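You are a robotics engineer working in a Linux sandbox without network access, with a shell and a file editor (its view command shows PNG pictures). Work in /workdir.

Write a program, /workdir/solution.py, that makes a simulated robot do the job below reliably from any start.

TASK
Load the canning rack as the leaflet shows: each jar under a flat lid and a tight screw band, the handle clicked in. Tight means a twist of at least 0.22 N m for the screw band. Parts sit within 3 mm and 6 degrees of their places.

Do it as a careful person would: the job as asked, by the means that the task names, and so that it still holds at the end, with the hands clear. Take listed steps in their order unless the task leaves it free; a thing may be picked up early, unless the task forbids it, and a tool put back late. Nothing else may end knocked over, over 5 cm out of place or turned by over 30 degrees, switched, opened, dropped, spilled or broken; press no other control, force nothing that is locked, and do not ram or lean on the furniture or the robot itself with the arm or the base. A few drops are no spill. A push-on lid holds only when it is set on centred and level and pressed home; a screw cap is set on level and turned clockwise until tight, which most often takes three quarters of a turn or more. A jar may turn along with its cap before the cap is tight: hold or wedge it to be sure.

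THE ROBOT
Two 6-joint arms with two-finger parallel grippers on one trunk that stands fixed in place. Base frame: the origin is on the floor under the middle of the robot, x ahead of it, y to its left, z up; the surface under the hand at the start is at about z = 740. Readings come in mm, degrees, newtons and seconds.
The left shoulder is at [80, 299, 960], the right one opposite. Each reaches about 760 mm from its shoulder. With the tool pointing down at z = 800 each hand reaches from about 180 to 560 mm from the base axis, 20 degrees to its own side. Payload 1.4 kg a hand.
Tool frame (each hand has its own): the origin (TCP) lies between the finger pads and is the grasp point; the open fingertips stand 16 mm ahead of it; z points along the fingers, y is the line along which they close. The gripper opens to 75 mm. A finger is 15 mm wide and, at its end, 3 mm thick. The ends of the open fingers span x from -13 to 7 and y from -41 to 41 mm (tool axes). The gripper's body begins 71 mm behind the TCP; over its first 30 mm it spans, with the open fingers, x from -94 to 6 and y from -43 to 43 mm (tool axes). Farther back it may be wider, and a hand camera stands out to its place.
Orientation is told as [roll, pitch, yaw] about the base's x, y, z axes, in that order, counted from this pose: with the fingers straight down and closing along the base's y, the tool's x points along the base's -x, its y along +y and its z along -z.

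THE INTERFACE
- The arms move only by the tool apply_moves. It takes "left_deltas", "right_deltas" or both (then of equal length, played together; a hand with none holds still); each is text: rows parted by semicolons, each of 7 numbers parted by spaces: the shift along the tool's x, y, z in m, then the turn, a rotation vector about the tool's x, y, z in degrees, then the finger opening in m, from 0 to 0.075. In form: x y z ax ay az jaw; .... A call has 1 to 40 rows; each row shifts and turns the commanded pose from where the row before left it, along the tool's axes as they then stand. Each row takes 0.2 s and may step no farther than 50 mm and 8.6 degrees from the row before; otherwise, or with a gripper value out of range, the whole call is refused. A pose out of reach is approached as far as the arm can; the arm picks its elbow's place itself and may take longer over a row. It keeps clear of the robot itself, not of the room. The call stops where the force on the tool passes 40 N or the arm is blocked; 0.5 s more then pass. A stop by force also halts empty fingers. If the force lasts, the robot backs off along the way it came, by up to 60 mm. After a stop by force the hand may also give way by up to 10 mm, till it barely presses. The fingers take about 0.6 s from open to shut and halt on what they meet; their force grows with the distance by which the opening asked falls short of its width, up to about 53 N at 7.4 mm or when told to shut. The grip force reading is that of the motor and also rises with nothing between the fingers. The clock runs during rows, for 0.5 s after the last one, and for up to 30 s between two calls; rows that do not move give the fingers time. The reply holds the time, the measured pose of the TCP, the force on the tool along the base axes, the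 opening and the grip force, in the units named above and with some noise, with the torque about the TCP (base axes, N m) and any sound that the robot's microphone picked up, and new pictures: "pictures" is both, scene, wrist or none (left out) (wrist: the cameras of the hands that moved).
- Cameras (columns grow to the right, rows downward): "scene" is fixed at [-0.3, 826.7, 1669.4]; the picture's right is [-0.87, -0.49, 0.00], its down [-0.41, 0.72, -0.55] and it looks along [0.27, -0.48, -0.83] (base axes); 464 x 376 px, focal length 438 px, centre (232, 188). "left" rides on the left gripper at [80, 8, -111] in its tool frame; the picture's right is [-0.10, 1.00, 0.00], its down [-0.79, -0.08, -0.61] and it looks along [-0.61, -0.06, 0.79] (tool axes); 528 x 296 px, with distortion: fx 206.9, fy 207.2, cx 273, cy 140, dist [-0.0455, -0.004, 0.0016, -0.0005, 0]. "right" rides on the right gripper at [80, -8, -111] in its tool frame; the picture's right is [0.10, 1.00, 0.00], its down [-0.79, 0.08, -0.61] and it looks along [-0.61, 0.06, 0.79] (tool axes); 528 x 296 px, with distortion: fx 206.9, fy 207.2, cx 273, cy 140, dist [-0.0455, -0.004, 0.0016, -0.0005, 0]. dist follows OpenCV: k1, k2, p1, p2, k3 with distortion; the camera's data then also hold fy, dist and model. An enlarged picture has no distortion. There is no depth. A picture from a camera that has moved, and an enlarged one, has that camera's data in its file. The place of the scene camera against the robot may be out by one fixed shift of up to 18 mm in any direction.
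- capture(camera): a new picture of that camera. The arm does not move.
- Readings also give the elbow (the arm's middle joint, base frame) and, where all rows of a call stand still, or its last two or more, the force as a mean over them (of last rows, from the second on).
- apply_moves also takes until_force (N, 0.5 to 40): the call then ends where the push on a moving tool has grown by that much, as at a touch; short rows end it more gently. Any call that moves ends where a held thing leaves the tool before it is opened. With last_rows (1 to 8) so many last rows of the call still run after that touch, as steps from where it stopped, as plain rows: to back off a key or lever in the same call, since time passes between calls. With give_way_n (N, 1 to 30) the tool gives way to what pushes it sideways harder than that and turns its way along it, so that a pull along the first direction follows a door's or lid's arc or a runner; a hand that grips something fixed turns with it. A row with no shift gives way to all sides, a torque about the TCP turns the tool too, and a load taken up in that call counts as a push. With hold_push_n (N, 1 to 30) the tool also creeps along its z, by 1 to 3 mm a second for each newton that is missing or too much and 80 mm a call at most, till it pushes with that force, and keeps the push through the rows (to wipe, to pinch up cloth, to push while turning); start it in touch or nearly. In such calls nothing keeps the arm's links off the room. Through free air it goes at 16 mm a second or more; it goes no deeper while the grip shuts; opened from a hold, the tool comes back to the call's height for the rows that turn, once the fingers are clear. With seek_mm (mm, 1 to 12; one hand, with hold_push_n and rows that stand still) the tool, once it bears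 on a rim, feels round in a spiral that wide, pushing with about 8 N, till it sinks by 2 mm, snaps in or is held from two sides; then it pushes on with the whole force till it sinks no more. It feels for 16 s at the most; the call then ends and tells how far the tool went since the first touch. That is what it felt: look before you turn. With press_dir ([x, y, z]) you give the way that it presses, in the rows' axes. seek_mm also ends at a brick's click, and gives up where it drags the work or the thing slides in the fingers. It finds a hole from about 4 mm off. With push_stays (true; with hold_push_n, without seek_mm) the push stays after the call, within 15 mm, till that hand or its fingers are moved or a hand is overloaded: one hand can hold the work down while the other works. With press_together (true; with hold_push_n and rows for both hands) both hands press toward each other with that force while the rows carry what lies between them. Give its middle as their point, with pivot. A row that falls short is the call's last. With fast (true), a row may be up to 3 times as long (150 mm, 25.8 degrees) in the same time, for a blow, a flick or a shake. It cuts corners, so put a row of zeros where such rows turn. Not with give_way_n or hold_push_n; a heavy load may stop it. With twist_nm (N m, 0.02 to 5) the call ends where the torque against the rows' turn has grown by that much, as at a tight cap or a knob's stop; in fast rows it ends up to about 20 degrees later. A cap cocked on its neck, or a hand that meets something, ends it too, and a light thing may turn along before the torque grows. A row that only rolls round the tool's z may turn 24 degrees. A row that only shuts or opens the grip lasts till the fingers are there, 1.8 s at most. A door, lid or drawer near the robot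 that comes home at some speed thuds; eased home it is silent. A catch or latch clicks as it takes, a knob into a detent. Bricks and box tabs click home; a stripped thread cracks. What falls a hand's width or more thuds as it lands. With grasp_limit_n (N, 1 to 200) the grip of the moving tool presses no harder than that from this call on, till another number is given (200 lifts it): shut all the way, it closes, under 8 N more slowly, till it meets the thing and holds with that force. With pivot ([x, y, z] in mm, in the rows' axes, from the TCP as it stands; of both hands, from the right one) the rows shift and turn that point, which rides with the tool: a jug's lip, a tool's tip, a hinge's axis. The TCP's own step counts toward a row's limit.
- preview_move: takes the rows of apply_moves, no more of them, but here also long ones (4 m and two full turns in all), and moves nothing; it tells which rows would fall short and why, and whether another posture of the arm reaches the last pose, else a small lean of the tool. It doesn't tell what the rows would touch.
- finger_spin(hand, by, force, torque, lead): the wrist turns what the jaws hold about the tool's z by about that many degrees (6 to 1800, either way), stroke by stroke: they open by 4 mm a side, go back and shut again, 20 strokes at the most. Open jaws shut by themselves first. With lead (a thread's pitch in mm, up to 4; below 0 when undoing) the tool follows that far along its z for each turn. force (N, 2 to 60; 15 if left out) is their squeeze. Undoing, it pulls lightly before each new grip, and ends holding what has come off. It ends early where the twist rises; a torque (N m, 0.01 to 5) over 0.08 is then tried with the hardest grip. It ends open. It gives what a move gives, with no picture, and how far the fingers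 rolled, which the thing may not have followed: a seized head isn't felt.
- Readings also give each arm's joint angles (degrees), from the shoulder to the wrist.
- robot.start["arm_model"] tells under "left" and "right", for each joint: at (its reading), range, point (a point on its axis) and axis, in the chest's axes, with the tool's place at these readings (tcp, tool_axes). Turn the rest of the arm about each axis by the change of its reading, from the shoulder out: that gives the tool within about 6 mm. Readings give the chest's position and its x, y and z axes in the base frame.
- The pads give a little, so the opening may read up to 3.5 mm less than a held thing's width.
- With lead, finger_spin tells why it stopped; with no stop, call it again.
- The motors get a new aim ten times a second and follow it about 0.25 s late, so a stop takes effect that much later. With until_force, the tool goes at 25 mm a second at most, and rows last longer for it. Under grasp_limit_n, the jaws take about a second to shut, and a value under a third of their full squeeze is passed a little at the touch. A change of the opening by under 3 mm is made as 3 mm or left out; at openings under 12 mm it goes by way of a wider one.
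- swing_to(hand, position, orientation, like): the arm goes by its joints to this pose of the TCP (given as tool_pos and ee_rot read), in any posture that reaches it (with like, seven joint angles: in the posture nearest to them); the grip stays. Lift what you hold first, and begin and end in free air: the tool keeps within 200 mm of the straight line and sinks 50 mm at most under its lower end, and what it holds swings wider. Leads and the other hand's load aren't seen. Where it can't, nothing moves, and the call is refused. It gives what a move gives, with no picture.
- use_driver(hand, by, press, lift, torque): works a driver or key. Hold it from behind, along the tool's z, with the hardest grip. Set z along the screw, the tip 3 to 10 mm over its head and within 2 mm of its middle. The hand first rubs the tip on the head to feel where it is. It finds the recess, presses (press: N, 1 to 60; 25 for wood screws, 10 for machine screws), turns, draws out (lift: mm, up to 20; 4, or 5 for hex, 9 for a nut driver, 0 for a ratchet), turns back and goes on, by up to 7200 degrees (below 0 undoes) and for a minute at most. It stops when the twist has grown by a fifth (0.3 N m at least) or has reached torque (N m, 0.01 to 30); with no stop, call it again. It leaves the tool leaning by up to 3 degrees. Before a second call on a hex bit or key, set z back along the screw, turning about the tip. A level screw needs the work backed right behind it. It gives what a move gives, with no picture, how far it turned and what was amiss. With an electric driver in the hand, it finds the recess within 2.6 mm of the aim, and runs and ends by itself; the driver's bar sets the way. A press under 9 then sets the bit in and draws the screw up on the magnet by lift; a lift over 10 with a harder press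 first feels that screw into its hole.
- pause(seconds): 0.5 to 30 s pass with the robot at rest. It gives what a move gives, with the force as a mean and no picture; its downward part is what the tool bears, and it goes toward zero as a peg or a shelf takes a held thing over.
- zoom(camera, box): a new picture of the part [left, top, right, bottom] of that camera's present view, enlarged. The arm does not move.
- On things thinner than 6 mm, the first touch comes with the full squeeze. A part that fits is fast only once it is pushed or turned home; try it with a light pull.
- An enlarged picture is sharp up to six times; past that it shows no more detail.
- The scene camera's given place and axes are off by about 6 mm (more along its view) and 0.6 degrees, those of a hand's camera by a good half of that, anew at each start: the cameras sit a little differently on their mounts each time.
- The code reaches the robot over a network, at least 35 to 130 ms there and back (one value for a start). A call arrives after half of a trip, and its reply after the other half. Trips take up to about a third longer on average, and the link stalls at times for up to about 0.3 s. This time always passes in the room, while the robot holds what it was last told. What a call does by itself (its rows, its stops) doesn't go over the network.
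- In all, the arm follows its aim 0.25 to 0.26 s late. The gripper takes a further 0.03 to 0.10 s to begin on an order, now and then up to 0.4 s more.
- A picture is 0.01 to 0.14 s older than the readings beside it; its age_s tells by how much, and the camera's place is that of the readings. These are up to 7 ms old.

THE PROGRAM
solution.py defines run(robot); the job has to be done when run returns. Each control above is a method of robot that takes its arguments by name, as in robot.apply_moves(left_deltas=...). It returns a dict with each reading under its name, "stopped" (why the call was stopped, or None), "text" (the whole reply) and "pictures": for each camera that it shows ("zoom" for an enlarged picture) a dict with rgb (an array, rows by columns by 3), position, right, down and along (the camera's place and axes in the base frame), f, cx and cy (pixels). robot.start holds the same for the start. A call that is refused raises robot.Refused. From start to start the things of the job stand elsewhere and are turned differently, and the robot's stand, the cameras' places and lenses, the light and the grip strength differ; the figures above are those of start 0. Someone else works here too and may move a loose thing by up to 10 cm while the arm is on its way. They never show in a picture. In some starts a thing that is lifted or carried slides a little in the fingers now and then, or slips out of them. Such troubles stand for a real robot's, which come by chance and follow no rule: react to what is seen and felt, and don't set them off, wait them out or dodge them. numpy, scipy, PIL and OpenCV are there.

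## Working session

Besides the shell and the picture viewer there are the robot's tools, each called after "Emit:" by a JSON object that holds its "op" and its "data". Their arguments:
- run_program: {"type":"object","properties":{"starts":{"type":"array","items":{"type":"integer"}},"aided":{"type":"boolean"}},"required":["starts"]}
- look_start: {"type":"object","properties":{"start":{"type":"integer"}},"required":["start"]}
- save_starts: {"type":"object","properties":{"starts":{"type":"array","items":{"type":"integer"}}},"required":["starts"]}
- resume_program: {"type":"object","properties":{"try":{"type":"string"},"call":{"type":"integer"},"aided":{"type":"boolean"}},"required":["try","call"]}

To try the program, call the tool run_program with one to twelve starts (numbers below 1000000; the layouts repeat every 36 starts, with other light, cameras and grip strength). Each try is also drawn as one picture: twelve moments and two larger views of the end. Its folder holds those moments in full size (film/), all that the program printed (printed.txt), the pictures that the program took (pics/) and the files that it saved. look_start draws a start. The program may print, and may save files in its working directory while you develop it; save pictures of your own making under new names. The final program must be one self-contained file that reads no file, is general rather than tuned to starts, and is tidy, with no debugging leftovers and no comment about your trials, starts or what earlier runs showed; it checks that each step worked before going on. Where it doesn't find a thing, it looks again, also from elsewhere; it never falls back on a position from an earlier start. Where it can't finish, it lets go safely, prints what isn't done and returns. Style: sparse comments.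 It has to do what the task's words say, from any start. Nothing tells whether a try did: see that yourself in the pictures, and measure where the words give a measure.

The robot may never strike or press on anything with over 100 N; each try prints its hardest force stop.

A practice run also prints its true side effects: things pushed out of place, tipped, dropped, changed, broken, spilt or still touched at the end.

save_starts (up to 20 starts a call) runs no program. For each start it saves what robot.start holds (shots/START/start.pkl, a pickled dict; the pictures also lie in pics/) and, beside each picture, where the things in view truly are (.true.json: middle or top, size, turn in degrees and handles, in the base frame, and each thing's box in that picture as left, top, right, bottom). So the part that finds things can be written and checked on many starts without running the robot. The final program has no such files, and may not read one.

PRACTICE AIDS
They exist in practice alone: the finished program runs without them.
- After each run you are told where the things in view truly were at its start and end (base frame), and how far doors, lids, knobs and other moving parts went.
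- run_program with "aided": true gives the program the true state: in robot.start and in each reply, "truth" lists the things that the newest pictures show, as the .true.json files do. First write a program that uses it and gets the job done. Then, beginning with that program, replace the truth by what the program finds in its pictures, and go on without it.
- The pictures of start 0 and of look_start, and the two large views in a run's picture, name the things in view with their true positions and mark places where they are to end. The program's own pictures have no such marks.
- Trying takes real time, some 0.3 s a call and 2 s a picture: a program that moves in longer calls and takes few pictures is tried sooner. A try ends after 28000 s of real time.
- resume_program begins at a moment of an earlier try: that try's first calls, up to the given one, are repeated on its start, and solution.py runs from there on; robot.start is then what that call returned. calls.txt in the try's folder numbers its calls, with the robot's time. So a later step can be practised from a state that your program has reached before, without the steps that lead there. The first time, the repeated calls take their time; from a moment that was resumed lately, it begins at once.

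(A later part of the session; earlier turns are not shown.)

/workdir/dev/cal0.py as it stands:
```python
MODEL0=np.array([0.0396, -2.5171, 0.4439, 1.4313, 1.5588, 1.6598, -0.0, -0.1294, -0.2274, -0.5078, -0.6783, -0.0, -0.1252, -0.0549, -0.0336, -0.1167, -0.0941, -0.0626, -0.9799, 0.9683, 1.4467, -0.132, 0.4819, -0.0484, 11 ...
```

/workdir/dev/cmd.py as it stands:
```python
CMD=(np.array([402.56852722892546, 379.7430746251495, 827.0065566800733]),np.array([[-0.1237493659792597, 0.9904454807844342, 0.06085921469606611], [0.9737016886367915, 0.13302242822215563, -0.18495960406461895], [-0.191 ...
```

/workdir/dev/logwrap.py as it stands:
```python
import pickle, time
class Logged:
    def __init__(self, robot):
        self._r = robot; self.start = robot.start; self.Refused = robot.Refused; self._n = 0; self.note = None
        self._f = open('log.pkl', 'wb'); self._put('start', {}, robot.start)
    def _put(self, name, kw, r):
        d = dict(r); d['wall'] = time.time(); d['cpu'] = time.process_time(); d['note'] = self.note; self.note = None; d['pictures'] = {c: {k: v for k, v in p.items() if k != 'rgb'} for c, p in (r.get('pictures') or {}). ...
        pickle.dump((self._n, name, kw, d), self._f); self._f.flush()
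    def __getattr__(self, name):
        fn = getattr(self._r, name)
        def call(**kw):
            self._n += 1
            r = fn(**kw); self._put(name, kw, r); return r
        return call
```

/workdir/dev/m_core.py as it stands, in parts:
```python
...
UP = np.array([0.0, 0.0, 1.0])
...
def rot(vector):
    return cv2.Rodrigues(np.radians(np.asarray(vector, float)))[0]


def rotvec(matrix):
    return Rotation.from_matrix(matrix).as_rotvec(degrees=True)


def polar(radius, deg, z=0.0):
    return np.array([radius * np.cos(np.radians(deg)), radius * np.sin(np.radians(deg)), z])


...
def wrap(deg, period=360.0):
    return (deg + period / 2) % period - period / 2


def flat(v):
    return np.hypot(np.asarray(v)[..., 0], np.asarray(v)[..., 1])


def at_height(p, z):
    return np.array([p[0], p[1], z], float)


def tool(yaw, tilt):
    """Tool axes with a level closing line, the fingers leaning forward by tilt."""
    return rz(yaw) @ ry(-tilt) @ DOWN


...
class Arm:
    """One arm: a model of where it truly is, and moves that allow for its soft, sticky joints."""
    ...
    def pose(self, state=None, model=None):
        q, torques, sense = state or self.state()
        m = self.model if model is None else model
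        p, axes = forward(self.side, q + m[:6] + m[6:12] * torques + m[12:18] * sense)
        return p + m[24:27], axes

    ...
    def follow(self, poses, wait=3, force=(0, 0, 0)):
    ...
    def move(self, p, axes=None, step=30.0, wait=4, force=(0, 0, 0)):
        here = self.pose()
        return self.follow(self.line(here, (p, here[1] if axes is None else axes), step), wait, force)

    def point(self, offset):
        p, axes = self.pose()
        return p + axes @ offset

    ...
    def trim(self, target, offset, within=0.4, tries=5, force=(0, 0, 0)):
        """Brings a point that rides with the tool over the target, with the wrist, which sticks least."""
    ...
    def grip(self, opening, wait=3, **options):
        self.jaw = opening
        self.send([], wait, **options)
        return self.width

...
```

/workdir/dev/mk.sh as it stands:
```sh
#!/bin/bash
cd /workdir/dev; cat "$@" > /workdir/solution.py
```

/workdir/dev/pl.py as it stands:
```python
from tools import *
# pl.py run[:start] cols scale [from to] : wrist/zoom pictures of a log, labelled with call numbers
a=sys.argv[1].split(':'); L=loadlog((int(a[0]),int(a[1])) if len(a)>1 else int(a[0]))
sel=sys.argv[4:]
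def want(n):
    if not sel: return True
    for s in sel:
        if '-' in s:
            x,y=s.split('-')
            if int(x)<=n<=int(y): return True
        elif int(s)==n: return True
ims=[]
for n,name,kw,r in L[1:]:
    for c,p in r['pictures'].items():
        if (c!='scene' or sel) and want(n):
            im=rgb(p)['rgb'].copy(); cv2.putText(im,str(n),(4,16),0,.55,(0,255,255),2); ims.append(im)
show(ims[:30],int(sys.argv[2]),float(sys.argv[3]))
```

Emit:
{"op": "resume_program", "data": {"try": "010_start0", "call": 131, "aided": true}}

```text
start 0: the program crashed; ended at 207 s after 0 calls; force stops 0; side effects: none; picture: runs/011_start0/film.png
truly, at the start (base frame, mm): canning rack middle [404.0, 290.0, 759.0], turned -88.0 degrees; filled jelly jar middle [262.0, 701.0, 787.0], turned 49.0 degrees; flat jar lid middle [268.0, 80.0, 770.0], turned 180.0 degrees; filled jelly jar middle [273.0, 593.0, 787.0], turned -125.0 degrees; flat jar lid middle [268.0, -10.0, 770.0], turned 180.0 degrees; filled jelly jar middle [295.0, 499.0, 787.0], turned -10.0 degrees; flat jar lid middle [268.0, -100.0, 770.0], turned 180.0 degrees; filled jelly jar middle [403.0, 739.0, 787.0], turned 65.0 degrees; flat jar lid middle [352.0, 80.0, 770.0], turned 180.0 degrees; filled jelly jar middle [418.0, 625.0, 787.0], turned -91.0 degrees; flat jar lid middle [352.0, -10.0, 770.0], turned 180.0 degrees; filled jelly jar middle [380.0, 511.0, 787.0], turned 75.0 degrees; flat jar lid middle [352.0, -100.0, 770.0], turned 180.0 degrees; screw band middle [436.0, 80.0, 757.0], turned -180.0 degrees; screw band middle [357.0, 28.0, 757.0], turned 122.0 degrees; screw band middle [393.0, -95.0, 757.0], turned -131.0 degrees
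truly, at the end (base frame, mm): canning rack middle [404.0, 290.0, 759.0], turned -88.0 degrees; filled jelly jar middle [262.0, 701.0, 787.0], turned 49.0 degrees; flat jar lid middle [268.0, 80.0, 770.0], turned 180.0 degrees; filled jelly jar middle [273.0, 593.0, 787.0], turned -125.0 degrees; flat jar lid middle [268.0, -10.0, 770.0], turned 180.0 degrees; filled jelly jar middle [295.0, 499.0, 787.0], turned -10.0 degrees; flat jar lid middle [268.0, -100.0, 770.0], turned 180.0 degrees; filled jelly jar middle [403.0, 739.0, 787.0], turned 65.0 degrees; flat jar lid middle [398.0, 376.0, 821.0], turned -100.0 degrees; filled jelly jar middle [418.0, 625.0, 787.0], turned -91.0 degrees; flat jar lid middle [352.0, -10.0, 770.0], turned 180.0 degrees; filled jelly jar middle [399.0, 376.0, 784.0], turned -50.0 degrees; flat jar lid middle [352.0, -100.0, 770.0], turned 180.0 degrees; screw band middle [399.0, 376.0, 821.0], turned 132.0 degrees; screw band middle [364.0, 26.0, 757.0], turned 117.0 degrees; screw band middle [393.0, -95.0, 757.0], turned -131.0 degrees
Traceback (most recent call last):
  File "solution.py", line 433, in run
    L=Arm(robot,'left'); L.model=MODEL0; rack=RACK0; L.command=CMD; h=H; L.jaw=66
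  File "solution.py", line 267, in __init__
    picture = robot.start["pictures"][hand]
              ~~~~~~~~~~~~~~~~~~~~~~~^^^^^^
KeyError: 'left'
```

```bash
cat /workdir/runs/011*/printed.txt | cut -c1-220 | head -30
```

```text
Traceback (most recent call last):
  File "solution.py", line 433, in run
    L=Arm(robot,'left'); L.model=MODEL0; rack=RACK0; L.command=CMD; h=H; L.jaw=66
  File "solution.py", line 267, in __init__
    picture = robot.start["pictures"][hand]
              ~~~~~~~~~~~~~~~~~~~~~~~^^^^^^
KeyError: 'left'
```

```bash
cd /workdir/dev; sed -i "s/    L=Arm(robot,'left'); L.model=MODEL0; rack=RACK0; L.command=CMD; h=H/    robot.start=robot.capture(camera='left'); L=Arm(robot,'left'); L.model=MODEL0; rack=RACK0; L.command=CMD; h=H/" exp8.py; ./mk.sh m_core.py logwrap.py cal0.py cmd.py exp8.py
```

```text
(no output)
```

Emit:
{"op": "resume_program", "data": {"try": "010_start0", "call": 131, "aided": true}}

```text
start 0: the program crashed; ended at 207 s after 1 calls; force stops 0; side effects: none; picture: runs/012_start0/film.png
truly, at the start (base frame, mm): canning rack middle [404.0, 290.0, 759.0], turned -88.0 degrees; filled jelly jar middle [262.0, 701.0, 787.0], turned 49.0 degrees; flat jar lid middle [268.0, 80.0, 770.0], turned 180.0 degrees; filled jelly jar middle [273.0, 593.0, 787.0], turned -125.0 degrees; flat jar lid middle [268.0, -10.0, 770.0], turned 180.0 degrees; filled jelly jar middle [295.0, 499.0, 787.0], turned -10.0 degrees; flat jar lid middle [268.0, -100.0, 770.0], turned 180.0 degrees; filled jelly jar middle [403.0, 739.0, 787.0], turned 65.0 degrees; flat jar lid middle [352.0, 80.0, 770.0], turned 180.0 degrees; filled jelly jar middle [418.0, 625.0, 787.0], turned -91.0 degrees; flat jar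 lid middle [352.0, -10.0, 770.0], turned 180.0 degrees; filled jelly jar middle [380.0, 511.0, 787.0], turned 75.0 degrees; flat jar lid middle [352.0, -100.0, 770.0], turned 180.0 degrees; screw band middle [436.0, 80.0, 757.0], turned -180.0 degrees; screw band middle [357.0, 28.0, 757.0], turned 122.0 degrees; screw band middle [393.0, -95.0, 757.0], turned -131.0 degrees
truly, at the end (base frame, mm): canning rack middle [404.0, 290.0, 759.0], turned -88.0 degrees; filled jelly jar middle [262.0, 701.0, 787.0], turned 49.0 degrees; flat jar lid middle [268.0, 80.0, 770.0], turned 180.0 degrees; filled jelly jar middle [273.0, 593.0, 787.0], turned -125.0 degrees; flat jar lid middle [268.0, -10.0, 770.0], turned 180.0 degrees; filled jelly jar middle [295.0, 499.0, 787.0], turned -10.0 degrees; flat jar lid middle [268.0, -100.0, 770.0], turned 180.0 degrees; filled jelly jar middle [403.0, 739.0, 787.0], turned 65.0 degrees; flat jar lid middle [398.0, 376.0, 821.0], turned -100.0 degrees; filled jelly jar middle [418.0, 625.0, 787.0], turned -91.0 degrees; flat jar lid middle [352.0, -10.0, 770.0], turned 180.0 degrees; filled jelly jar middle [399.0, 376.0, 784.0], turned -50.0 degrees; flat jar lid middle [352.0, -100.0, 770.0], turned 180.0 degrees; screw band middle [399.0, 376.0, 821.0], turned 132.0 degrees; screw band middle [364.0, 26.0, 757.0], turned 117.0 degrees; screw band middle [393.0, -95.0, 757.0], turned -131.0 degrees
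Traceback (most recent call last):
  File "solution.py", line 433, in run
    robot.start=robot.capture(camera='left'); L=Arm(robot,'left'); L.model=MODEL0; rack=RACK0; L.command=CMD; h=H; L.jaw=66
                                                ~~~^^^^^^^^^^^^^^
  File "solution.py", line 264, in __init__
    self.take(robot.start)
    ~~~~~~~~~^^^^^^^^^^^^^
  File "solution.py", line 273, in take
    angles = Rotation.from_euler("xyz", reply[self.hand + "_ee_rot"], degrees=True)
                                        ~~~~~^^^^^^^^^^^^^^^^^^^^^^^
KeyError: 'left_ee_rot'
```

```bash
cat /workdir/runs/012*/printed.txt | cut -c1-220 | head -16
```

```text
Traceback (most recent call last):
  File "solution.py", line 433, in run
    robot.start=robot.capture(camera='left'); L=Arm(robot,'left'); L.model=MODEL0; rack=RACK0; L.command=CMD; h=H; L.jaw=66
                                                ~~~^^^^^^^^^^^^^^
  File "solution.py", line 264, in __init__
    self.take(robot.start)
    ~~~~~~~~~^^^^^^^^^^^^^
  File "solution.py", line 273, in take
    angles = Rotation.from_euler("xyz", reply[self.hand + "_ee_rot"], degrees=True)
                                        ~~~~~^^^^^^^^^^^^^^^^^^^^^^^
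KeyError: 'left_ee_rot'
```

```bash
cd /workdir/dev; sed -i "s/robot.start=robot.capture(camera='left');/robot.start=dict(robot.start,pictures=robot.capture(camera='left')['pictures']);/" exp8.py; ./mk.sh m_core.py logwrap.py cal0.py cmd.py exp8.py
```

```text
(no output)
```

Emit:
{"op": "resume_program", "data": {"try": "010_start0", "call": 131, "aided": true}}

```text
start 0: the program ran to its end; ended at 359 s after 113 calls; force stops 0; side effects: none; picture: runs/013_start0/film.png
truly, at the start (base frame, mm): canning rack middle [404.0, 290.0, 759.0], turned -88.0 degrees; filled jelly jar middle [262.0, 701.0, 787.0], turned 49.0 degrees; flat jar lid middle [268.0, 80.0, 770.0], turned 180.0 degrees; filled jelly jar middle [273.0, 593.0, 787.0], turned -125.0 degrees; flat jar lid middle [268.0, -10.0, 770.0], turned 180.0 degrees; filled jelly jar middle [295.0, 499.0, 787.0], turned -10.0 degrees; flat jar lid middle [268.0, -100.0, 770.0], turned 180.0 degrees; filled jelly jar middle [403.0, 739.0, 787.0], turned 65.0 degrees; flat jar lid middle [352.0, 80.0, 770.0], turned 180.0 degrees; filled jelly jar middle [418.0, 625.0, 787.0], turned -91.0 degrees; flat jar lid middle [352.0, -10.0, 770.0], turned 180.0 degrees; filled jelly jar middle [380.0, 511.0, 787.0], turned 75.0 degrees; flat jar lid middle [352.0, -100.0, 770.0], turned 180.0 degrees; screw band middle [436.0, 80.0, 757.0], turned -180.0 degrees; screw band middle [357.0, 28.0, 757.0], turned 122.0 degrees; screw band middle [393.0, -95.0, 757.0], turned -131.0 degrees
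truly, at the end (base frame, mm): canning rack middle [403.0, 290.0, 759.0], turned -88.0 degrees; filled jelly jar middle [262.0, 701.0, 787.0], turned 49.0 degrees; flat jar lid middle [268.0, 80.0, 770.0], turned 180.0 degrees; filled jelly jar middle [273.0, 593.0, 787.0], turned -125.0 degrees; flat jar lid middle [268.0, -10.0, 770.0], turned 180.0 degrees; filled jelly jar middle [295.0, 499.0, 787.0], turned -10.0 degrees; flat jar lid middle [268.0, -100.0, 770.0], turned 180.0 degrees; filled jelly jar middle [403.0, 739.0, 787.0], turned 65.0 degrees; flat jar lid middle [400.0, 377.0, 821.0], turned 80.0 degrees; filled jelly jar middle [418.0, 625.0, 787.0], turned -91.0 degrees; flat jar lid middle [352.0, -10.0, 770.0], turned 180.0 degrees; filled jelly jar middle [399.0, 377.0, 784.0], turned 130.0 degrees; flat jar lid middle [352.0, -100.0, 770.0], turned 180.0 degrees; screw band middle [399.0, 377.0, 818.0], turned 136.0 degrees; screw band middle [364.0, 26.0, 757.0], turned 117.0 degrees; screw band middle [393.0, -95.0, 757.0], turned -131.0 degrees
] lag [-2.8  5.4 -1.7] [0.51, -1.4, 14.4] [0.27, -0.14, 0.18] 54.6 52.7 jar [399. 377. 784. -12.   0.] band [399. 377. 818.  -6.   0.] []
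(14, -60) 79 [-2.   0.9 -5.8] lag [-2.9  5.7 -1.3] [0.01, -0.14, 14.23] [0.14, -0.13, 0.13] 54.6 53.2 jar [399. 377. 784. -32.   0.] band [399. 377. 818. -26.   0.] []
(14, -80) 81 [-0.2  1.4 -5.8] lag [-2.9  5.7 -1.5] [-1.85, 0.13, 13.77] [0.05, -0.2, 0.11] 54.6 52.9 jar [401. 377. 784. -51.   0.] band [401. 377. 818. -46.   0.] []
open 84 [0.8 0.9 0.7] lag [-0.5  0.  -0.7] [-1.93, -0.13, 0.26] [0.04, 0.03, 0.01] 65.7 0.0 jar [401. 377. 784. -52.   0.] band [401. 377. 818. -46.   0.] []
grip 92 [ 0.4 -0.2 -5.4] lag [0.6 0.2 0. ] [-0.64, -0.46, 0.3] [0.0, -0.07, 0.01] 54.9 52.7 jar [399. 377. 784. -51.   0.] band [399. 377. 818. -46.   0.] []
(22, 80) 94 [-3.7 -0.9 -8.7] lag [-0.6  7.9 -1.5] [2.7, -1.31, 21.16] [0.2, 0.44, 0.2] 54.9 52.5 jar [398. 375. 784. -70.   0.] band [398. 375. 818. -64.   0.] []
(22, 60) 96 [ -4.8  -2.2 -10.4] lag [-0.9  9.  -2. ] [1.5, -1.07, 26.16] [0.15, 0.54, 0.18] 54.6 53.0 jar [399. 374. 784. -89.   0.] band [398. 375. 818. -84.   0.] []
(22, 40) 98 [ -5.2  -2.  -10.5] lag [-1.4  7.8 -1.8] [0.68, -1.02, 26.33] [0.22, 0.42, 0.16] 54.6 52.6 jar [ 398.  375.  784. -110.    0.] band [ 398.  375.  818. -104.    0.] []
(22, 20) 100 [ -5.9  -1.7 -10.6] lag [-2.1  7.8 -2. ] [1.98, -1.48, 25.77] [0.3, 0.36, 0.2] 54.6 52.5 jar [ 398.  375.  784. -129.    0.] band [ 398.  375.  818. -124.    0.] []
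(22, 0) 102 [ -2.2   0.4 -10. ] lag [-2.6  7.1 -2.1] [-2.12, -1.88, 26.79] [0.33, 0.01, 0.22] 54.6 52.5 jar [ 399.  377.  784. -149.    0.] band [ 399.  377.  818. -143.    0.] []
(22, -20) 104 [-3.9 -0.8 -9.8] lag [-3.4  8.7 -1.9] [1.28, -1.41, 22.62] [0.23, 0.1, 0.16] 54.6 52.7 jar [ 399.  376.  784. -169.    0.] band [ 399.  376.  818. -164.    0.] []
(22, -40) 106 [-1.9  0.6 -8.9] lag [-3.7  7.8 -1.8] [-2.08, -1.28, 22.24] [0.29, -0.32, 0.17] 54.6 52.3 jar [399. 377. 784. 171.   0.] band [400. 377. 818. 177.   0.] []
(22, -60) 108 [-4.2  0.4 -9.8] lag [-4.2  8.5 -1.6] [0.99, -0.87, 21.56] [0.24, 0.02, 0.2] 54.6 52.3 jar [399. 376. 784. 151.   0.] band [399. 377. 818. 156.   0.] []
(22, -80) 110 [-2.9  1.9 -9.1] lag [-4.1  8.  -1.1] [-1.72, -0.34, 19.98] [0.12, -0.29, 0.11] 54.6 52.9 jar [399. 377. 784. 131.   0.] band [399. 377. 818. 136.   0.] []
open 113 [-1.8  1.7  2.6] lag [-0.5  0.3 -0.4] [1.2, 0.12, 0.31] [0.0, -0.03, 0.02] 65.7 0.1 jar [399. 377. 784. 130.   0.] band [399. 377. 818. 136.   0.] []
```

```bash
cat /workdir/runs/013*/printed.txt | cut -c1-220 | head -16
```

```text
grip 6 [-0.  -0.  -3.2] lag [0.4 0.6 0. ] [0.55, -0.37, -0.11] [0.01, -0.02, 0.01] 53.7 52.5 jar [399. 376. 784. -50.   0.] band [399. 376. 821. 132.   0.] []
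(6, 80) 8 [-1.3  0.3 -4.4] lag [-0.4  2.3 -0.8] [2.06, -0.3, 7.65] [0.11, 0.19, 0.02] 53.7 53.6 jar [399. 376. 784. -51.   0.] band [399. 377. 821. 113.   0.] []
(6, 60) 10 [-1.9  0.5 -5.2] lag [-0.8  3.5 -0.9] [0.61, -0.47, 9.45] [0.11, 0.21, 0.02] 53.7 52.9 jar [399. 376. 784. -52.   1.] band [398. 377. 820.  92.   1.] []
(6, 40) 12 [-2.  -0.2 -5.4] lag [-0.8  2.3 -1.4] [-0.96, -0.78, 8.23] [0.14, 0.16, 0.03] 53.7 52.6 jar [399. 376. 784. -52.   1.] band [398. 377. 820.  73.   1.] []
(6, 20) 14 [-2.3 -0.5 -5.7] lag [-0.8  1.7 -1.2] [-1.13, -0.98, 7.11] [0.14, 0.11, 0.06] 53.7 52.3 jar [399. 377. 784. -52.   1.] band [399. 377. 820.  52.   1.] []
(6, 0) 16 [-2.2 -0.4 -6. ] lag [-1.2  1.9 -1.4] [-1.05, -0.8, 7.11] [0.17, 0.07, 0.06] 53.7 52.7 jar [399. 377. 784. -53.   1.] band [399. 377. 820.  33.   1.] []
(6, -20) 18 [-1.6  0.6 -6.1] lag [-1.6  3.1 -1.1] [0.47, -0.73, 9.37] [0.23, -0.02, 0.08] 53.7 52.6 jar [399. 377. 784. -53.   1.] band [399. 377. 819.  12.   1.] []
(6, -40) 20 [-1.1  0.3 -6. ] lag [-1.7  3.1 -1.2] [0.97, -0.45, 8.67] [0.22, -0.05, 0.04] 53.7 52.4 jar [399. 377. 784. -53.   1.] band [399. 377. 819.  -8.   1.] []
(6, -60) 22 [-1.3  0.6 -6. ] lag [-1.7  2.6 -1.1] [1.32, -0.11, 5.84] [0.18, -0.09, 0.07] 53.7 52.7 jar [399. 377. 784. -54.   1.] band [399. 377. 819. -28.   1.] []
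(6, -80) 24 [-2.   1.2 -6.5] lag [-1.7  2.7 -0.8] [1.37, 0.04, 4.52] [0.09, -0.08, 0.04] 53.7 52.9 jar [399. 377. 784. -54.   1.] band [399. 377. 818. -48.   1.] []
open 27 [-3.4 -0.   0.5] lag [-0.7  0.6 -0.7] [1.48, 0.46, 0.05] [0.01, -0.05, 0.03] 65.7 0.1 jar [399. 377. 784. -54.   0.] band [399. 377. 818. -48.   0.] []
grip 35 [ 0.4 -0.1 -3. ] lag [ 0.6 -0.4 -0. ] [-0.19, -0.67, 1.1] [-0.05, 0.06, 0.02] 53.7 53.1 jar [399. 377. 784. -54.   0.] band [399. 377. 818. -48.   0.] []
(6, 80) 37 [-1.6 -0.9 -4.4] lag [-0.3  2.3 -1.1] [-1.11, -1.32, 7.56] [0.17, 0.16, 0.1] 53.7 52.8 jar [398. 376. 784. -73.   1.] band [398. 376. 818. -67.   1.] []
(6, 60) 39 [-2.5 -0.8 -4.3] lag [-0.4  2.2 -1.2] [-0.76, -1.19, 7.91] [0.16, 0.13, 0.1] 53.7 53.1 jar [398. 376. 784. -93.   1.] band [398. 376. 819. -87.   1.] []
(6, 40) 41 [-2.9 -1.5 -4.6] lag [-0.7  1.  -1.1] [-1.47, -1.05, 6.82] [0.18, 0.09, 0.09] 53.7 52.6 jar [ 398.  376.  784. -113.    0.] band [ 398.  376.  818. -108.    0.] []
(6, 20) 43 [-3.2 -0.8 -4.5] lag [-0.8  1.4 -1.1] [-1.42, -1.13, 7.73] [0.16, 0.08, 0.05] 53.7 52.9 jar [ 398.  376.  784. -133.    1.] band [ 398.  376.  819. -128.    1.] []
```

```bash
cat /workdir/runs/013*/printed.txt | cut -c1-220 | sed -n 16,32p; cd /workdir/dev; python pl.py 13 4 0.7 6 16 27 43 60 84 98 113
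```

```text
(6, 20) 43 [-3.2 -0.8 -4.5] lag [-0.8  1.4 -1.1] [-1.42, -1.13, 7.73] [0.16, 0.08, 0.05] 53.7 52.9 jar [ 398.  376.  784. -133.    1.] band [ 398.  376.  819. -128.    1.] []
(6, 0) 45 [-2.6 -0.3 -4.3] lag [-1.1  1.2 -1.4] [-1.55, -1.16, 9.3] [0.17, 0.13, 0.09] 53.7 52.5 jar [ 399.  377.  784. -153.    1.] band [ 399.  377.  818. -147.    1.] []
(6, -20) 47 [-1.7  0.3 -4.2] lag [-1.8  2.2 -1.6] [-0.35, -0.86, 9.8] [0.28, -0.02, 0.1] 53.7 52.5 jar [ 399.  377.  784. -173.    1.] band [ 399.  377.  818. -167.    1.] []
(6, -40) 49 [-1.7  0.8 -3.9] lag [-1.9  2.5 -1.6] [0.42, -0.75, 8.46] [0.23, -0.1, 0.12] 53.7 52.6 jar [399. 377. 784. 167.   1.] band [399. 377. 819. 173.   1.] []
(6, -60) 51 [-1.8  2.  -3.7] lag [-2.   2.3 -0.9] [0.93, -0.04, 6.45] [0.16, -0.08, 0.11] 53.7 52.9 jar [399. 377. 784. 146.   1.] band [399. 377. 818. 152.   1.] []
(6, -80) 53 [-1.4  0.9 -4. ] lag [-1.9  2.4 -1.1] [0.84, 0.17, 6.38] [0.16, -0.09, 0.04] 53.7 52.2 jar [399. 377. 784. 127.   1.] band [399. 377. 819. 132.   1.] []
open 56 [-1.5  0.6  0.4] lag [-0.5  0.7 -0.8] [1.05, 0.58, 0.3] [0.01, -0.03, 0.05] 65.7 0.0 jar [399. 377. 784. 127.   0.] band [399. 377. 818. 132.   0.] []
grip 63 [ 0.1 -0.3 -3.6] lag [0.4 0.7 0. ] [-0.49, -0.34, 0.45] [-0.01, -0.03, -0.02] 54.6 52.4 jar [399. 377. 784. 127.   0.] band [399. 377. 818. 133.   0.] []
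(14, 80) 65 [-2.1  0.  -5.7] lag [-1.1  6.3 -1. ] [0.44, -0.83, 15.73] [0.09, 0.05, 0.14] 54.6 52.3 jar [398. 376. 784. 108.   0.] band [398. 376. 818. 114.   0.] []
(14, 60) 67 [-2.4 -1.7 -5.8] lag [-0.7  6.5 -1.4] [1.14, -1.13, 17.81] [0.19, 0.43, 0.14] 54.6 52.5 jar [399. 374. 784.  88.   1.] band [398. 375. 818.  94.   1.] []
(14, 40) 69 [-3.  -2.  -5.9] lag [-0.9  5.1 -1.7] [0.13, -1.44, 17.3] [0.26, 0.32, 0.17] 54.6 53.1 jar [398. 375. 784.  68.   0.] band [398. 375. 818.  74.   0.] []
(14, 20) 71 [-3.8 -1.4 -6.1] lag [-1.6  4.7 -2. ] [1.26, -1.38, 18.9] [0.29, 0.24, 0.22] 54.6 53.2 jar [398. 375. 784.  48.   0.] band [398. 375. 818.  54.   0.] []
(14, 0) 73 [-3.5 -1.1 -5.7] lag [-2.   4.6 -1.7] [0.47, -1.22, 17.51] [0.31, 0.05, 0.11] 54.6 52.6 jar [398. 375. 784.  28.   0.] band [398. 376. 818.  34.   0.] []
(14, -20) 75 [-2.4  0.9 -5.7] lag [-2.6  5.4 -1.8] [-0.18, -1.52, 15.92] [0.35, -0.08, 0.19] 54.6 52.8 jar [399. 377. 784.   8.   0.] band [399. 377. 818.  14.   0.] []
(14, -40) 77 [-2.2  1.1 -5.7] lag [-2.8  5.4 -1.7] [0.51, -1.4, 14.4] [0.27, -0.14, 0.18] 54.6 52.7 jar [399. 377. 784. -12.   0.] band [399. 377. 818.  -6.   0.] []
(14, -60) 79 [-2.   0.9 -5.8] lag [-2.9  5.7 -1.3] [0.01, -0.14, 14.23] [0.14, -0.13, 0.13] 54.6 53.2 jar [399. 377. 784. -32.   0.] band [399. 377. 818. -26.   0.] []
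(14, -80) 81 [-0.2  1.4 -5.8] lag [-2.9  5.7 -1.5] [-1.85, 0.13, 13.77] [0.05, -0.2, 0.11] 54.6 52.9 jar [401. 377. 784. -51.   0.] band [401. 377. 818. -46.   0.] []
```

View /workdir/dev/sheet.png

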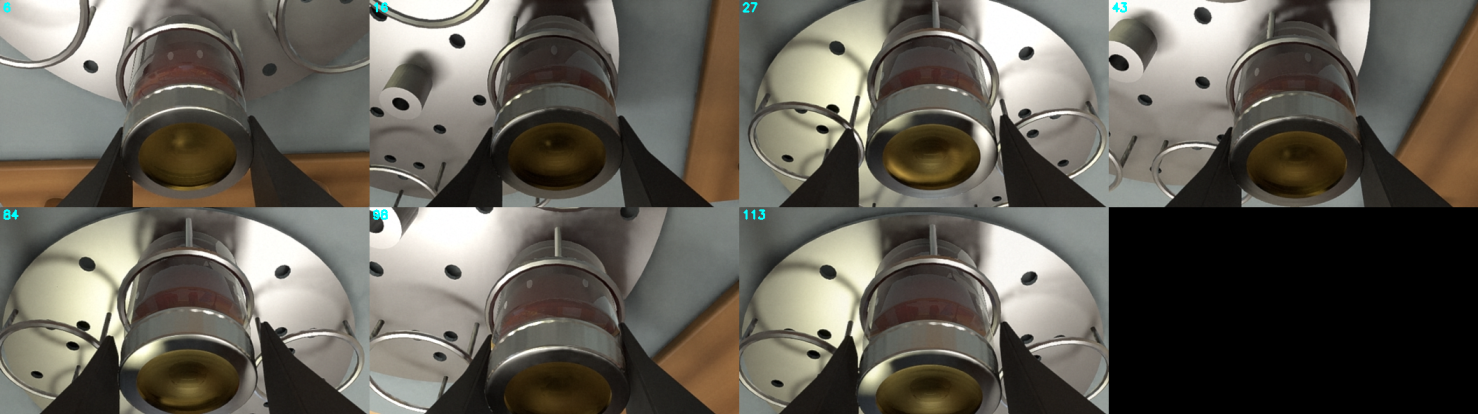

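```bash
cd /workdir/dev
cat > exp9.py <<'EOF'
def TT(r,name,near):
    c=[t for t in r['truth'] if name in t['name']]
    if not c: return None
    t=min(c,key=lambda t:flat(np.array(t['centre'])-at_height(near,0))); return np.array(t['centre']+[t['yaw'],t['tilt']]).astype(int)
def run(robot):
    robot=Logged(robot); np.set_printoptions(precision=2,suppress=True,linewidth=160)
    robot.start=dict(robot.start,pictures=robot.capture(camera='left')['pictures']); L=Arm(robot,'left'); L.model=MODEL0; rack=RACK0; L.command=CMD; h=H; L.jaw=66
    ring=L.point(h)+[0,0,-2.5]
    def rep(tag):
        r=robot.zoom(camera='left',box=[160,10,380,170]); d=rotvec(L.command[1]@L.read[1].T); j,b=TT(r,'jelly',ring),TT(r,'band',ring)
        print(tag,robot._n,(L.point(h)-ring).round(1),np.round(L.reply.get('left_mean force'),0),L.reply['left_torque'],L.width,'jar',j,'band',b[[0,1,2,4]],'rel',wrap(b[3]-j[3]),TT(r,'rack',ring)[[0,1,3]],[s for s in L.reply if 'sound' in s or 'hear' in s])
    ax=tool(100,10); L.move(ring+[0,0,3]-ax@h,ax); L.move(ring-ax@h,ax); L.trim(ring,h); L.grip(0,grasp_limit_n=200); rep('grip')
    ax=tool(-80,10); L.move(at_height(ring,L.point(h)[2])-ax@h,ax,force=np.array([0,0,-6.])); rep('first')
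    L.move(L.pose()[0],wait=2); L.grip(66)
    ring=ring+[0,0,-1]; pivot=at_height(ring,776)
    for d,F,tilt,N in ((92,10,0,10),(-88,10,0,10),(92,5,8,8),(-88,5,8,8),(2,5,8,8),(92,0,12,8),(-88,10,6,8)):
        ax=tool(45,10); L.move(ring+[0,0,4]-ax@h,ax); L.move(ring-ax@h,ax); L.trim(ring,h); L.grip(0); print('---',d,F,tilt,N); rep('grip')
        W=rot(polar(tilt,d+90)); c=pivot+W@(at_height(ring,L.point(h)[2])-pivot)+[0,0,28*np.sin(np.radians(tilt))]; f=polar(F,d,-N)
        L.follow([(c-W@ax@h,W@ax)],force=f); rep('wedge')
        for yaw in (15,-15,-45):
            L.follow([(c-W@tool(y,10)@h,W@tool(y,10)) for y in np.arange(yaw+25,yaw-1,-5)],force=f); rep(yaw)
            if abs(L.reply['left_torque'][2])>0.6: break
        ax=tool(yaw,10); L.follow([(ring-ax@h,ax)]); L.grip(66); rep('open')
EOF
./mk.sh m_core.py logwrap.py cal0.py cmd.py exp9.py
```

```text
(no output)
```

Emit:
{"op": "resume_program", "data": {"try": "010_start0", "call": 131, "aided": true}}

```text
start 0: the program ran to its end; ended at 400 s after 138 calls; force stops 0; side effects: rack band is still touched; picture: runs/014_start0/film.png
truly, at the start (base frame, mm): canning rack middle [404.0, 290.0, 759.0], turned -88.0 degrees; filled jelly jar middle [262.0, 701.0, 787.0], turned 49.0 degrees; flat jar lid middle [268.0, 80.0, 770.0], turned 180.0 degrees; filled jelly jar middle [273.0, 593.0, 787.0], turned -125.0 degrees; flat jar lid middle [268.0, -10.0, 770.0], turned 180.0 degrees; filled jelly jar middle [295.0, 499.0, 787.0], turned -10.0 degrees; flat jar lid middle [268.0, -100.0, 770.0], turned 180.0 degrees; filled jelly jar middle [403.0, 739.0, 787.0], turned 65.0 degrees; flat jar lid middle [352.0, 80.0, 770.0], turned 180.0 degrees; filled jelly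 jar middle [418.0, 625.0, 787.0], turned -91.0 degrees; flat jar lid middle [352.0, -10.0, 770.0], turned 180.0 degrees; filled jelly jar middle [380.0, 511.0, 787.0], turned 75.0 degrees; flat jar lid middle [352.0, -100.0, 770.0], turned 180.0 degrees; screw band middle [436.0, 80.0, 757.0], turned -180.0 degrees; screw band middle [357.0, 28.0, 757.0], turned 122.0 degrees; screw band middle [393.0, -95.0, 757.0], turned -131.0 degrees
truly, at the end (base frame, mm): canning rack middle [398.0, 269.0, 759.0], turned -90.0 degrees; filled jelly jar middle [262.0, 701.0, 787.0], turned 49.0 degrees; flat jar lid middle [268.0, 80.0, 770.0], turned 180.0 degrees; filled jelly jar middle [273.0, 593.0, 787.0], turned -125.0 degrees; flat jar lid middle [268.0, -10.0, 770.0], turned 180.0 degrees; filled jelly jar middle [295.0, 499.0, 787.0], turned -10.0 degrees; flat jar lid middle [268.0, -100.0, 770.0], turned 180.0 degrees; filled jelly jar middle [403.0, 739.0, 787.0], turned 65.0 degrees; flat jar lid middle [398.0, 357.0, 821.0], turned 15.0 degrees; filled jelly jar middle [418.0, 625.0, 787.0], turned -91.0 degrees; flat jar lid middle [352.0, -10.0, 770.0], turned 180.0 degrees; filled jelly jar middle [398.0, 356.0, 784.0], turned 66.0 degrees; flat jar lid middle [352.0, -100.0, 770.0], turned 180.0 degrees; screw band middle [398.0, 356.0, 818.0], turned 57.0 degrees; screw band middle [364.0, 26.0, 757.0], turned 117.0 degrees; screw band middle [393.0, -95.0, 757.0], turned -131.0 degrees
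0] 53.4 jar [399 375 784 -19   0] band [399 375 818   0] rel -9.0 [399 291 -90] []
wedge 95 [10.   2.5 -3.9] [-7. -1.  9.] [-0.12, 0.01, -0.03] 52.8 jar [403 377 786 -21   6] band [406 377 820   6] rel -9.0 [400 291 -90] []
15 97 [ 9.5  1.1 -3.5] [-6. -1.  7.] [-0.02, 0.1, 0.1] 52.8 jar [402 378 786 -50   7] band [406 378 820   7] rel -9.0 [400 291 -90] []
-15 99 [10.4  0.  -3. ] [-6. -1.  5.] [0.03, 0.07, 0.1] 52.8 jar [402 378 786 -80   7] band [406 378 820   7] rel -9.0 [400 291 -90] []
-45 101 [ 9.5 -1.4 -2.5] [-4. -1.  8.] [0.02, 0.03, 0.11] 52.8 jar [ 402  378  786 -110    7] band [406 378 820   7] rel -8.0 [400 291 -90] []
open 104 [-1.4 -2.6 -4.6] [ 2.  0. -0.] [0.02, 0.02, 0.02] 66.0 jar [ 398  376  784 -111    0] band [398 376 818   0] rel -9.0 [400 291 -90] []
--- 92 0 12 8
grip 110 [ 0.3  0.1 -1.8] [-0. -0.  0.] [-0.06, 0.02, 0.0] 54.0 jar [ 398  376  784 -111    0] band [398 376 818   0] rel -9.0 [400 291 -90] []
wedge 112 [0.7 9.9 0.1] [-1. -2.  6.] [0.15, -0.01, 0.06] 54.0 jar [ 399  380  788 -112   11] band [399 386 821  11] rel -8.0 [400 291 -90] []
15 114 [-0.4  8.2  1.1] [-1. -1.  5.] [0.05, 0.02, 0.09] 54.0 jar [ 398  379  788 -142   12] band [398 386 821  12] rel -8.0 [400 291 -90] []
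-15 116 [0.2 7.2 1.4] [ 0. -0.  6.] [0.05, 0.08, 0.08] 54.0 jar [ 398  379  788 -171   12] band [398 387 821  12] rel -8.0 [400 291 -90] []
-45 118 [-0.7  6.5  1.2] [1. 0. 8.] [0.11, -0.01, 0.06] 54.0 jar [398 379 788 160  12] band [398 387 821  12] rel -9.0 [400 291 -90] []
open 121 [-1.3 -2.3 -2.6] [2. 0. 0.] [-0.03, 0.04, -0.02] 66.0 jar [399 375 784 158   0] band [399 375 818   0] rel -8.0 [400 291 -90] []
--- -88 10 6 8
grip 127 [-0.1 -0.4  0.2] [-0.  0.  1.] [0.02, 0.01, -0.03] 53.1 jar [398 376 784 158   0] band [398 376 818   0] rel -9.0 [400 291 -90] []
wedge 129 [ -1.3 -28.    0.5] [2. 5. 7.] [0.07, 0.01, -0.03] 53.1 jar [398 352 785 157   2] band [398 351 819   2] rel -9.0 [397 269 -90] []
15 131 [ -0.4 -27.4  -0.1] [-1.  5.  8.] [0.01, 0.02, 0.1] 53.1 jar [399 352 784 128   1] band [399 352 818   1] rel -9.0 [397 269 -90] []
-15 133 [  0.2 -27.9   0.1] [-0.  4.  4.] [0.1, 0.02, 0.03] 53.1 jar [399 352 784  98   1] band [399 352 818   1] rel -9.0 [397 269 -90] []
-45 135 [ -0.8 -28.4   0.2] [-0.  5.  7.] [0.01, -0.03, 0.11] 53.1 jar [398 352 784  68   0] band [398 352 818   0] rel -9.0 [397 269 -90] []
open 138 [ -2.8 -10.4  -1. ] [-2. -2.  1.] [-0.02, -0.02, 0.02] 66.0 jar [398 356 784  66   0] band [398 356 818   0] rel -9.0 [398 269 -90] []
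```

```bash
cat /workdir/runs/014*/printed.txt | cut -c1-220 | head -36
```

```text
grip 7 [ 0.1 -0.  -2.4] [-0. -0.  0.] [0.02, -0.07, -0.02] 53.4 jar [399 376 784 -50   0] band [399 376 821   0] rel -178.0 [404 290 -88] []
first 9 [-1.9  0.4 -4.8] [ 2. -0.  5.] [0.16, 0.01, 0.03] 53.4 jar [399 376 784 -63   1] band [399 377 819   1] rel 15.0 [404 290 -88] []
--- 92 10 0 10
grip 18 [-0.1 -0.4 -3.1] [-0. -0.  0.] [0.05, 0.1, 0.02] 54.0 jar [399 376 784 -63   0] band [399 376 818   0] rel 15.0 [404 290 -88] []
wedge 20 [ 1.   4.9 -4.4] [-2. -7.  9.] [-0.31, -0.28, -0.02] 54.0 jar [400 378 784 -63   0] band [400 378 818   0] rel 15.0 [404 291 -88] []
15 22 [ 0.8 12.9 -4.2] [ 0. -6.  8.] [-0.53, -0.03, 0.15] 53.7 jar [401 385 784 -69   1] band [401 385 818   1] rel -7.0 [402 298 -89] []
-15 24 [ 1.  12.5 -3.8] [-0. -6.  7.] [-0.45, -0.04, 0.13] 53.7 jar [401 386 784 -99   1] band [401 385 818   1] rel -8.0 [402 299 -89] []
-45 26 [-0.6 13.1 -3.8] [ 2. -6.  8.] [-0.28, 0.18, 0.15] 53.7 jar [ 400  386  784 -129    1] band [399 386 818   1] rel -8.0 [402 299 -89] []
open 29 [ 0.7  0.9 -2.3] [ 0.  0. -1.] [-0.01, 0.0, -0.04] 65.7 jar [ 399  383  784 -130    0] band [399 383 818   0] rel -8.0 [402 299 -89] []
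--- -88 10 0 10
grip 37 [-1.   0.5 -1.8] [-0. -0. -0.] [0.01, -0.07, 0.0] 53.4 jar [ 401  382  784 -124    1] band [401 382 818   1] rel -8.0 [402 299 -89] []
wedge 39 [-3.4 -3.  -3.1] [ 1.  8. 11.] [0.18, -0.08, 0.03] 53.4 jar [ 401  382  784 -124    1] band [401 381 818   1] rel -8.0 [402 299 -89] []
15 41 [-3.8 -7.1 -3.6] [-2.  6. 10.] [0.38, 0.06, 0.2] 53.4 jar [ 402  375  784 -152    0] band [402 375 818   0] rel -9.0 [401 292 -90] []
-15 43 [ -2.1 -15.4  -2.5] [0. 5. 8.] [0.51, -0.09, 0.14] 53.4 jar [403 363 785 176   1] band [403 364 819   1] rel -8.0 [401 280 -92] []
-45 45 [ -1.7 -13.8  -3.2] [1. 6. 9.] [0.44, -0.2, 0.15] 53.4 jar [403 363 784 146   0] band [403 363 818   0] rel -9.0 [401 280 -92] []
open 48 [-0.8 -2.3 -0.6] [ 1. -0. -1.] [-0.04, 0.01, 0.03] 66.3 jar [402 366 784 146   0] band [402 366 818   0] rel -9.0 [401 280 -92] []
--- 92 5 8 8
grip 57 [ 2.2 -0.4 -1.5] [ 1. -2. -0.] [-0.05, -0.06, 0.01] 53.4 jar [401 368 785 162   4] band [399 370 819   4] rel -9.0 [400 281 -91] []
wedge 59 [ 1.1 15.1 -1.4] [-1. -4.  6.] [-0.03, 0.06, 0.13] 53.1 jar [398 381 787 163  10] band [397 386 821  10] rel -9.0 [400 292 -90] []
15 61 [ 1.9 14.  -0.1] [-1. -4.  4.] [-0.1, 0.08, 0.1] 53.1 jar [398 381 788 133  11] band [397 387 821  11] rel -9.0 [400 293 -90] []
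-15 63 [ 3.6 11.   0.4] [ 1. -4.  6.] [-0.07, -0.01, 0.16] 53.1 jar [398 380 788 102  11] band [398 387 821  11] rel -8.0 [400 293 -90] []
-45 65 [3.3 8.8 0.2] [ 1. -4.  7.] [-0.06, 0.04, 0.11] 53.1 jar [399 381 787  72  10] band [400 387 821  10] rel -9.0 [400 293 -90] []
open 68 [-0.2  0.  -2.2] [ 2.  1. -0.] [-0.06, 0.0, 0.01] 66.3 jar [398 378 784  71   0] band [398 378 818   0] rel -9.0 [400 293 -90] []
--- -88 5 8 8
grip 73 [-0.4  0.7 -0. ] [ 0. -0.  0.] [-0.04, -0.06, -0.03] 53.7 jar [399 377 784  71   0] band [399 377 818   0] rel -8.0 [400 293 -90] []
wedge 75 [ 0.5 -8.   1.4] [1. 5. 8.] [-0.05, 0.03, -0.11] 53.7 jar [400 375 786  71   7] band [400 370 820   7] rel -9.0 [400 293 -90] []
15 77 [ 0.1 -7.7  0.8] [-0.  4.  7.] [0.09, 0.04, 0.06] 53.7 jar [400 375 787  42   7] band [400 371 820   7] rel -9.0 [400 293 -90] []
-15 79 [ 1.  -8.9  1.3] [-0.  4.  3.] [0.1, -0.05, 0.08] 53.7 jar [400 374 786  11   7] band [400 370 820   7] rel -8.0 [399 291 -90] []
-45 81 [-0.1 -9.4  1.5] [0. 3. 3.] [0.09, -0.03, 0.05] 53.7 jar [400 373 786 -18   7] band [400 369 820   7] rel -9.0 [399 291 -90] []
open 84 [-0.2 -3.6  0.1] [-2. -1.  0.] [0.03, -0.03, -0.02] 65.7 jar [399 376 784 -19   0] band [399 376 818   0] rel -8.0 [399 291 -90] []
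--- 2 5 8 8
grip 93 [ 1.5 -0.2 -3.8] [0. 0. 0.] [0.02, -0.01, 0.0] 53.4 jar [399 375 784 -19   0] band [399 375 818   0] rel -9.0 [399 291 -90] []
wedge 95 [10.   2.5 -3.9] [-7. -1.  9.] [-0.12, 0.01, -0.03] 52.8 jar [403 377 786 -21   6] band [406 377 820   6] rel -9.0 [400 291 -90] []
15 97 [ 9.5  1.1 -3.5] [-6. -1.  7.] [-0.02, 0.1, 0.1] 52.8 jar [402 378 786 -50   7] band [406 378 820   7] rel -9.0 [400 291 -90] []
-15 99 [10.4  0.  -3. ] [-6. -1.  5.] [0.03, 0.07, 0.1] 52.8 jar [402 378 786 -80   7] band [406 378 820   7] rel -9.0 [400 291 -90] []
-45 101 [ 9.5 -1.4 -2.5] [-4. -1.  8.] [0.02, 0.03, 0.11] 52.8 jar [ 402  378  786 -110    7] band [406 378 820   7] rel -8.0 [400 291 -90] []
```

```bash
cd /workdir/dev; python - <<'EOF'
s=open('exp9.py').read()
i=s.index("    ring=ring+[0,0,-1]")
s=s[:i]+'''    ring=ring+[0,0,-1]; pivot=at_height(ring,776.5)
    r0=TT(robot.capture(camera='left'),'rack',ring); home=ring.copy()
    for d,F,tilt,N,y0 in ((0,0,0,14,45),(0,0,0,28,45),(0,10,0,28,45),(-88,3,18,8,30),(-88,3,22,8,30),(-88,3,26,8,30),(180,5,22,12,30)):
        j=TT(robot.capture(camera='left'),'band',ring); ring=at_height(home+np.r_[j[:2]-[399,376],0],home[2]); rk=TT(robot.capture(camera='left'),'rack',ring)
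        pivot=at_height(np.r_[rk[:2]+home[:2]-[399,376],0]+polar(85,rk[3]+180),776.5)
        ax=tool(y0,10); L.move(ring+[0,0,4]-ax@h,ax); L.move(ring-ax@h,ax); L.trim(ring,h); L.grip(0); print('---',d,F,tilt,N); rep('grip')
        z0=L.point(h)[2]; f=polar(F,d,-N)
        def at(t,y):
            W=rot(polar(t,d+90)); a=np.radians(t); c=pivot+W@UP*(z0-747-(29.5-28*np.sin(a))/np.cos(a))
            return c-W@tool(y,10)@h,W@tool(y,10)
        L.follow([at(t,y0) for t in np.linspace(0,tilt,5)],force=f); rep('wedge')
        for yaw in np.arange(y0-15,y0-61,-15):
            L.follow([at(tilt,y) for y in np.arange(yaw+10,yaw-1,-5)],force=f); rep(yaw)
            if abs(L.reply['left_torque'][2])>0.6: break
        L.follow([at(t,yaw) for t in np.linspace(tilt,0,5)],force=np.array([0,0,-3.])); L.follow([at(0,yaw)]); L.grip(66); rep('open')
'''
open('exp10.py','w').write(s)
EOF
./mk.sh m_core.py logwrap.py cal0.py cmd.py exp10.py
```

```text
(no output)
```

Emit:
{"op": "resume_program", "data": {"try": "010_start0", "call": 131, "aided": true}}

```text
start 0: the program ran to its end; ended at 401 s after 161 calls; force stops 0; side effects: rack band is still touched; picture: runs/015_start0/film.png
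truly, at the start (base frame, mm): canning rack middle [404.0, 290.0, 759.0], turned -88.0 degrees; filled jelly jar middle [262.0, 701.0, 787.0], turned 49.0 degrees; flat jar lid middle [268.0, 80.0, 770.0], turned 180.0 degrees; filled jelly jar middle [273.0, 593.0, 787.0], turned -125.0 degrees; flat jar lid middle [268.0, -10.0, 770.0], turned 180.0 degrees; filled jelly jar middle [295.0, 499.0, 787.0], turned -10.0 degrees; flat jar lid middle [268.0, -100.0, 770.0], turned 180.0 degrees; filled jelly jar middle [403.0, 739.0, 787.0], turned 65.0 degrees; flat jar lid middle [352.0, 80.0, 770.0], turned 180.0 degrees; filled jelly jar middle [418.0, 625.0, 787.0], turned -91.0 degrees; flat jar lid middle [352.0, -10.0, 770.0], turned 180.0 degrees; filled jelly jar middle [380.0, 511.0, 787.0], turned 75.0 degrees; flat jar lid middle [352.0, -100.0, 770.0], turned 180.0 degrees; screw band middle [436.0, 80.0, 757.0], turned -180.0 degrees; screw band middle [357.0, 28.0, 757.0], turned 122.0 degrees; screw band middle [393.0, -95.0, 757.0], turned -131.0 degrees
truly, at the end (base frame, mm): canning rack middle [385.0, 251.0, 759.0], turned -98.0 degrees; filled jelly jar middle [262.0, 701.0, 787.0], turned 49.0 degrees; flat jar lid middle [268.0, 79.0, 770.0], turned 180.0 degrees; filled jelly jar middle [273.0, 593.0, 787.0], turned -125.0 degrees; flat jar lid middle [268.0, -11.0, 770.0], turned 180.0 degrees; filled jelly jar middle [295.0, 499.0, 787.0], turned -10.0 degrees; flat jar lid middle [268.0, -101.0, 770.0], turned 180.0 degrees; filled jelly jar middle [403.0, 739.0, 787.0], turned 65.0 degrees; flat jar lid middle [399.0, 337.0, 821.0], turned -53.0 degrees; filled jelly jar middle [418.0, 625.0, 787.0], turned -91.0 degrees; flat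 jar lid middle [352.0, -11.0, 770.0], turned 180.0 degrees; filled jelly jar middle [398.0, 337.0, 784.0], turned -1.0 degrees; flat jar lid middle [352.0, -101.0, 770.0], turned 180.0 degrees; screw band middle [398.0, 337.0, 818.0], turned -15.0 degrees; screw band middle [364.0, 24.0, 757.0], turned 117.0 degrees; screw band middle [393.0, -97.0, 757.0], turned -131.0 degrees
[399 281 -94] []
open 100 [-0.2 -3.9 -2. ] [-1. -1.  1.] [-0.04, -0.02, 0.0] 66.0 jar [403 367 784  99   0] band [403 367 818   0] rel -13.0 [399 281 -94] []
--- -88 3 22 8
grip 107 [ 0.1  0.1 -3. ] [ 0. -0.  2.] [0.08, 0.05, 0.01] 53.4 jar [403 368 784  99   0] band [403 368 818   0] rel -13.0 [399 281 -94] []
wedge 109 [  5.1 -23.5  -1.5] [-1.  5.  8.] [-0.67, -0.1, -0.28] 53.1 jar [405 351 789  97  15] band [408 343 821  15] rel -13.0 [399 270 -93] []
15 111 [  8.6 -25.1  -1.7] [-1.  3.  7.] [-0.43, -0.15, 0.55] 53.1 jar [406 349 789  87  17] band [412 341 822  17] rel -14.0 [399 269 -94] []
0 113 [ 15.3 -31.2  -1.7] [-1.  3.  8.] [-0.7, -0.08, 0.65] 53.1 jar [414 344 789  73  17] band [419 335 822  17] rel -14.0 [ 396  264 -101] []
open 117 [ 6.6 -8.5 -2.2] [ 1. -2. -0.] [0.02, -0.03, 0.03] 66.3 jar [411 352 785  65   1] band [411 352 819   1] rel -14.0 [ 396  266 -101] []
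--- -88 3 26 8
grip 128 [-0.6 -1.1  1.5] [-0. -1.  0.] [0.02, -0.01, -0.04] 53.1 jar [413 351 784  71   0] band [413 352 818   0] rel -14.0 [ 396  266 -101] []
wedge 130 [  6.7 -32.2   3.1] [-2.  6.  8.] [-0.91, -0.1, -0.38] 53.4 jar [415 330 789  68  17] band [419 321 822  17] rel -13.0 [ 398  251 -101] []
15 132 [  8.5 -31.8   2.2] [-1.  2. 11.] [-0.68, -0.5, 0.69] 53.4 jar [416 330 789  61  18] band [421 321 821  18] rel -13.0 [ 398  251 -101] []
open 136 [ 5.9 -7.5  2.4] [ 1. -2.  0.] [-0.03, -0.02, 0.07] 66.6 jar [415 336 784  57   1] band [415 337 818   1] rel -14.0 [ 398  251 -102] []
--- 180 5 22 12
grip 147 [-0.4 -0.4 -1.9] [-1. -0.  0.] [-0.03, 0.0, -0.03] 54.0 jar [416 337 784  57   1] band [416 337 818   1] rel -13.0 [ 398  252 -102] []
wedge 149 [-36.7  -2.4  -3.5] [ 3. -0. 16.] [0.12, 0.28, 0.17] 54.0 jar [393 336 789  59  18] band [383 336 821  18] rel -13.0 [385 251 -98] []
15 151 [-32.6  -1.5  -2.7] [ 1. -1. 17.] [0.1, 0.2, 0.46] 54.0 jar [394 337 789  47  15] band [385 338 821  15] rel -14.0 [385 251 -98] []
0 153 [-33.3  -2.5  -2.3] [ 3.  1. 14.] [-0.08, 0.04, 0.19] 54.0 jar [394 336 789  30  15] band [385 336 821  15] rel -14.0 [385 251 -98] []
-15 155 [-32.8  -3.5  -2.1] [ 2.  0. 12.] [-0.02, -0.06, 0.15] 54.0 jar [393 335 789  15  15] band [384 335 821  15] rel -15.0 [385 251 -98] []
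-30 157 [-32.7  -3.1  -1.8] [ 4. -0. 11.] [0.05, -0.02, 0.2] 54.0 jar [394 336 789  -1  16] band [384 335 821  16] rel -14.0 [385 251 -98] []
open 161 [-1.  -2.7 -2.9] [-2. -0.  1.] [-0.02, 0.03, 0.02] 66.0 jar [398 337 784  -1   0] band [398 337 818   0] rel -14.0 [385 251 -98] []
```

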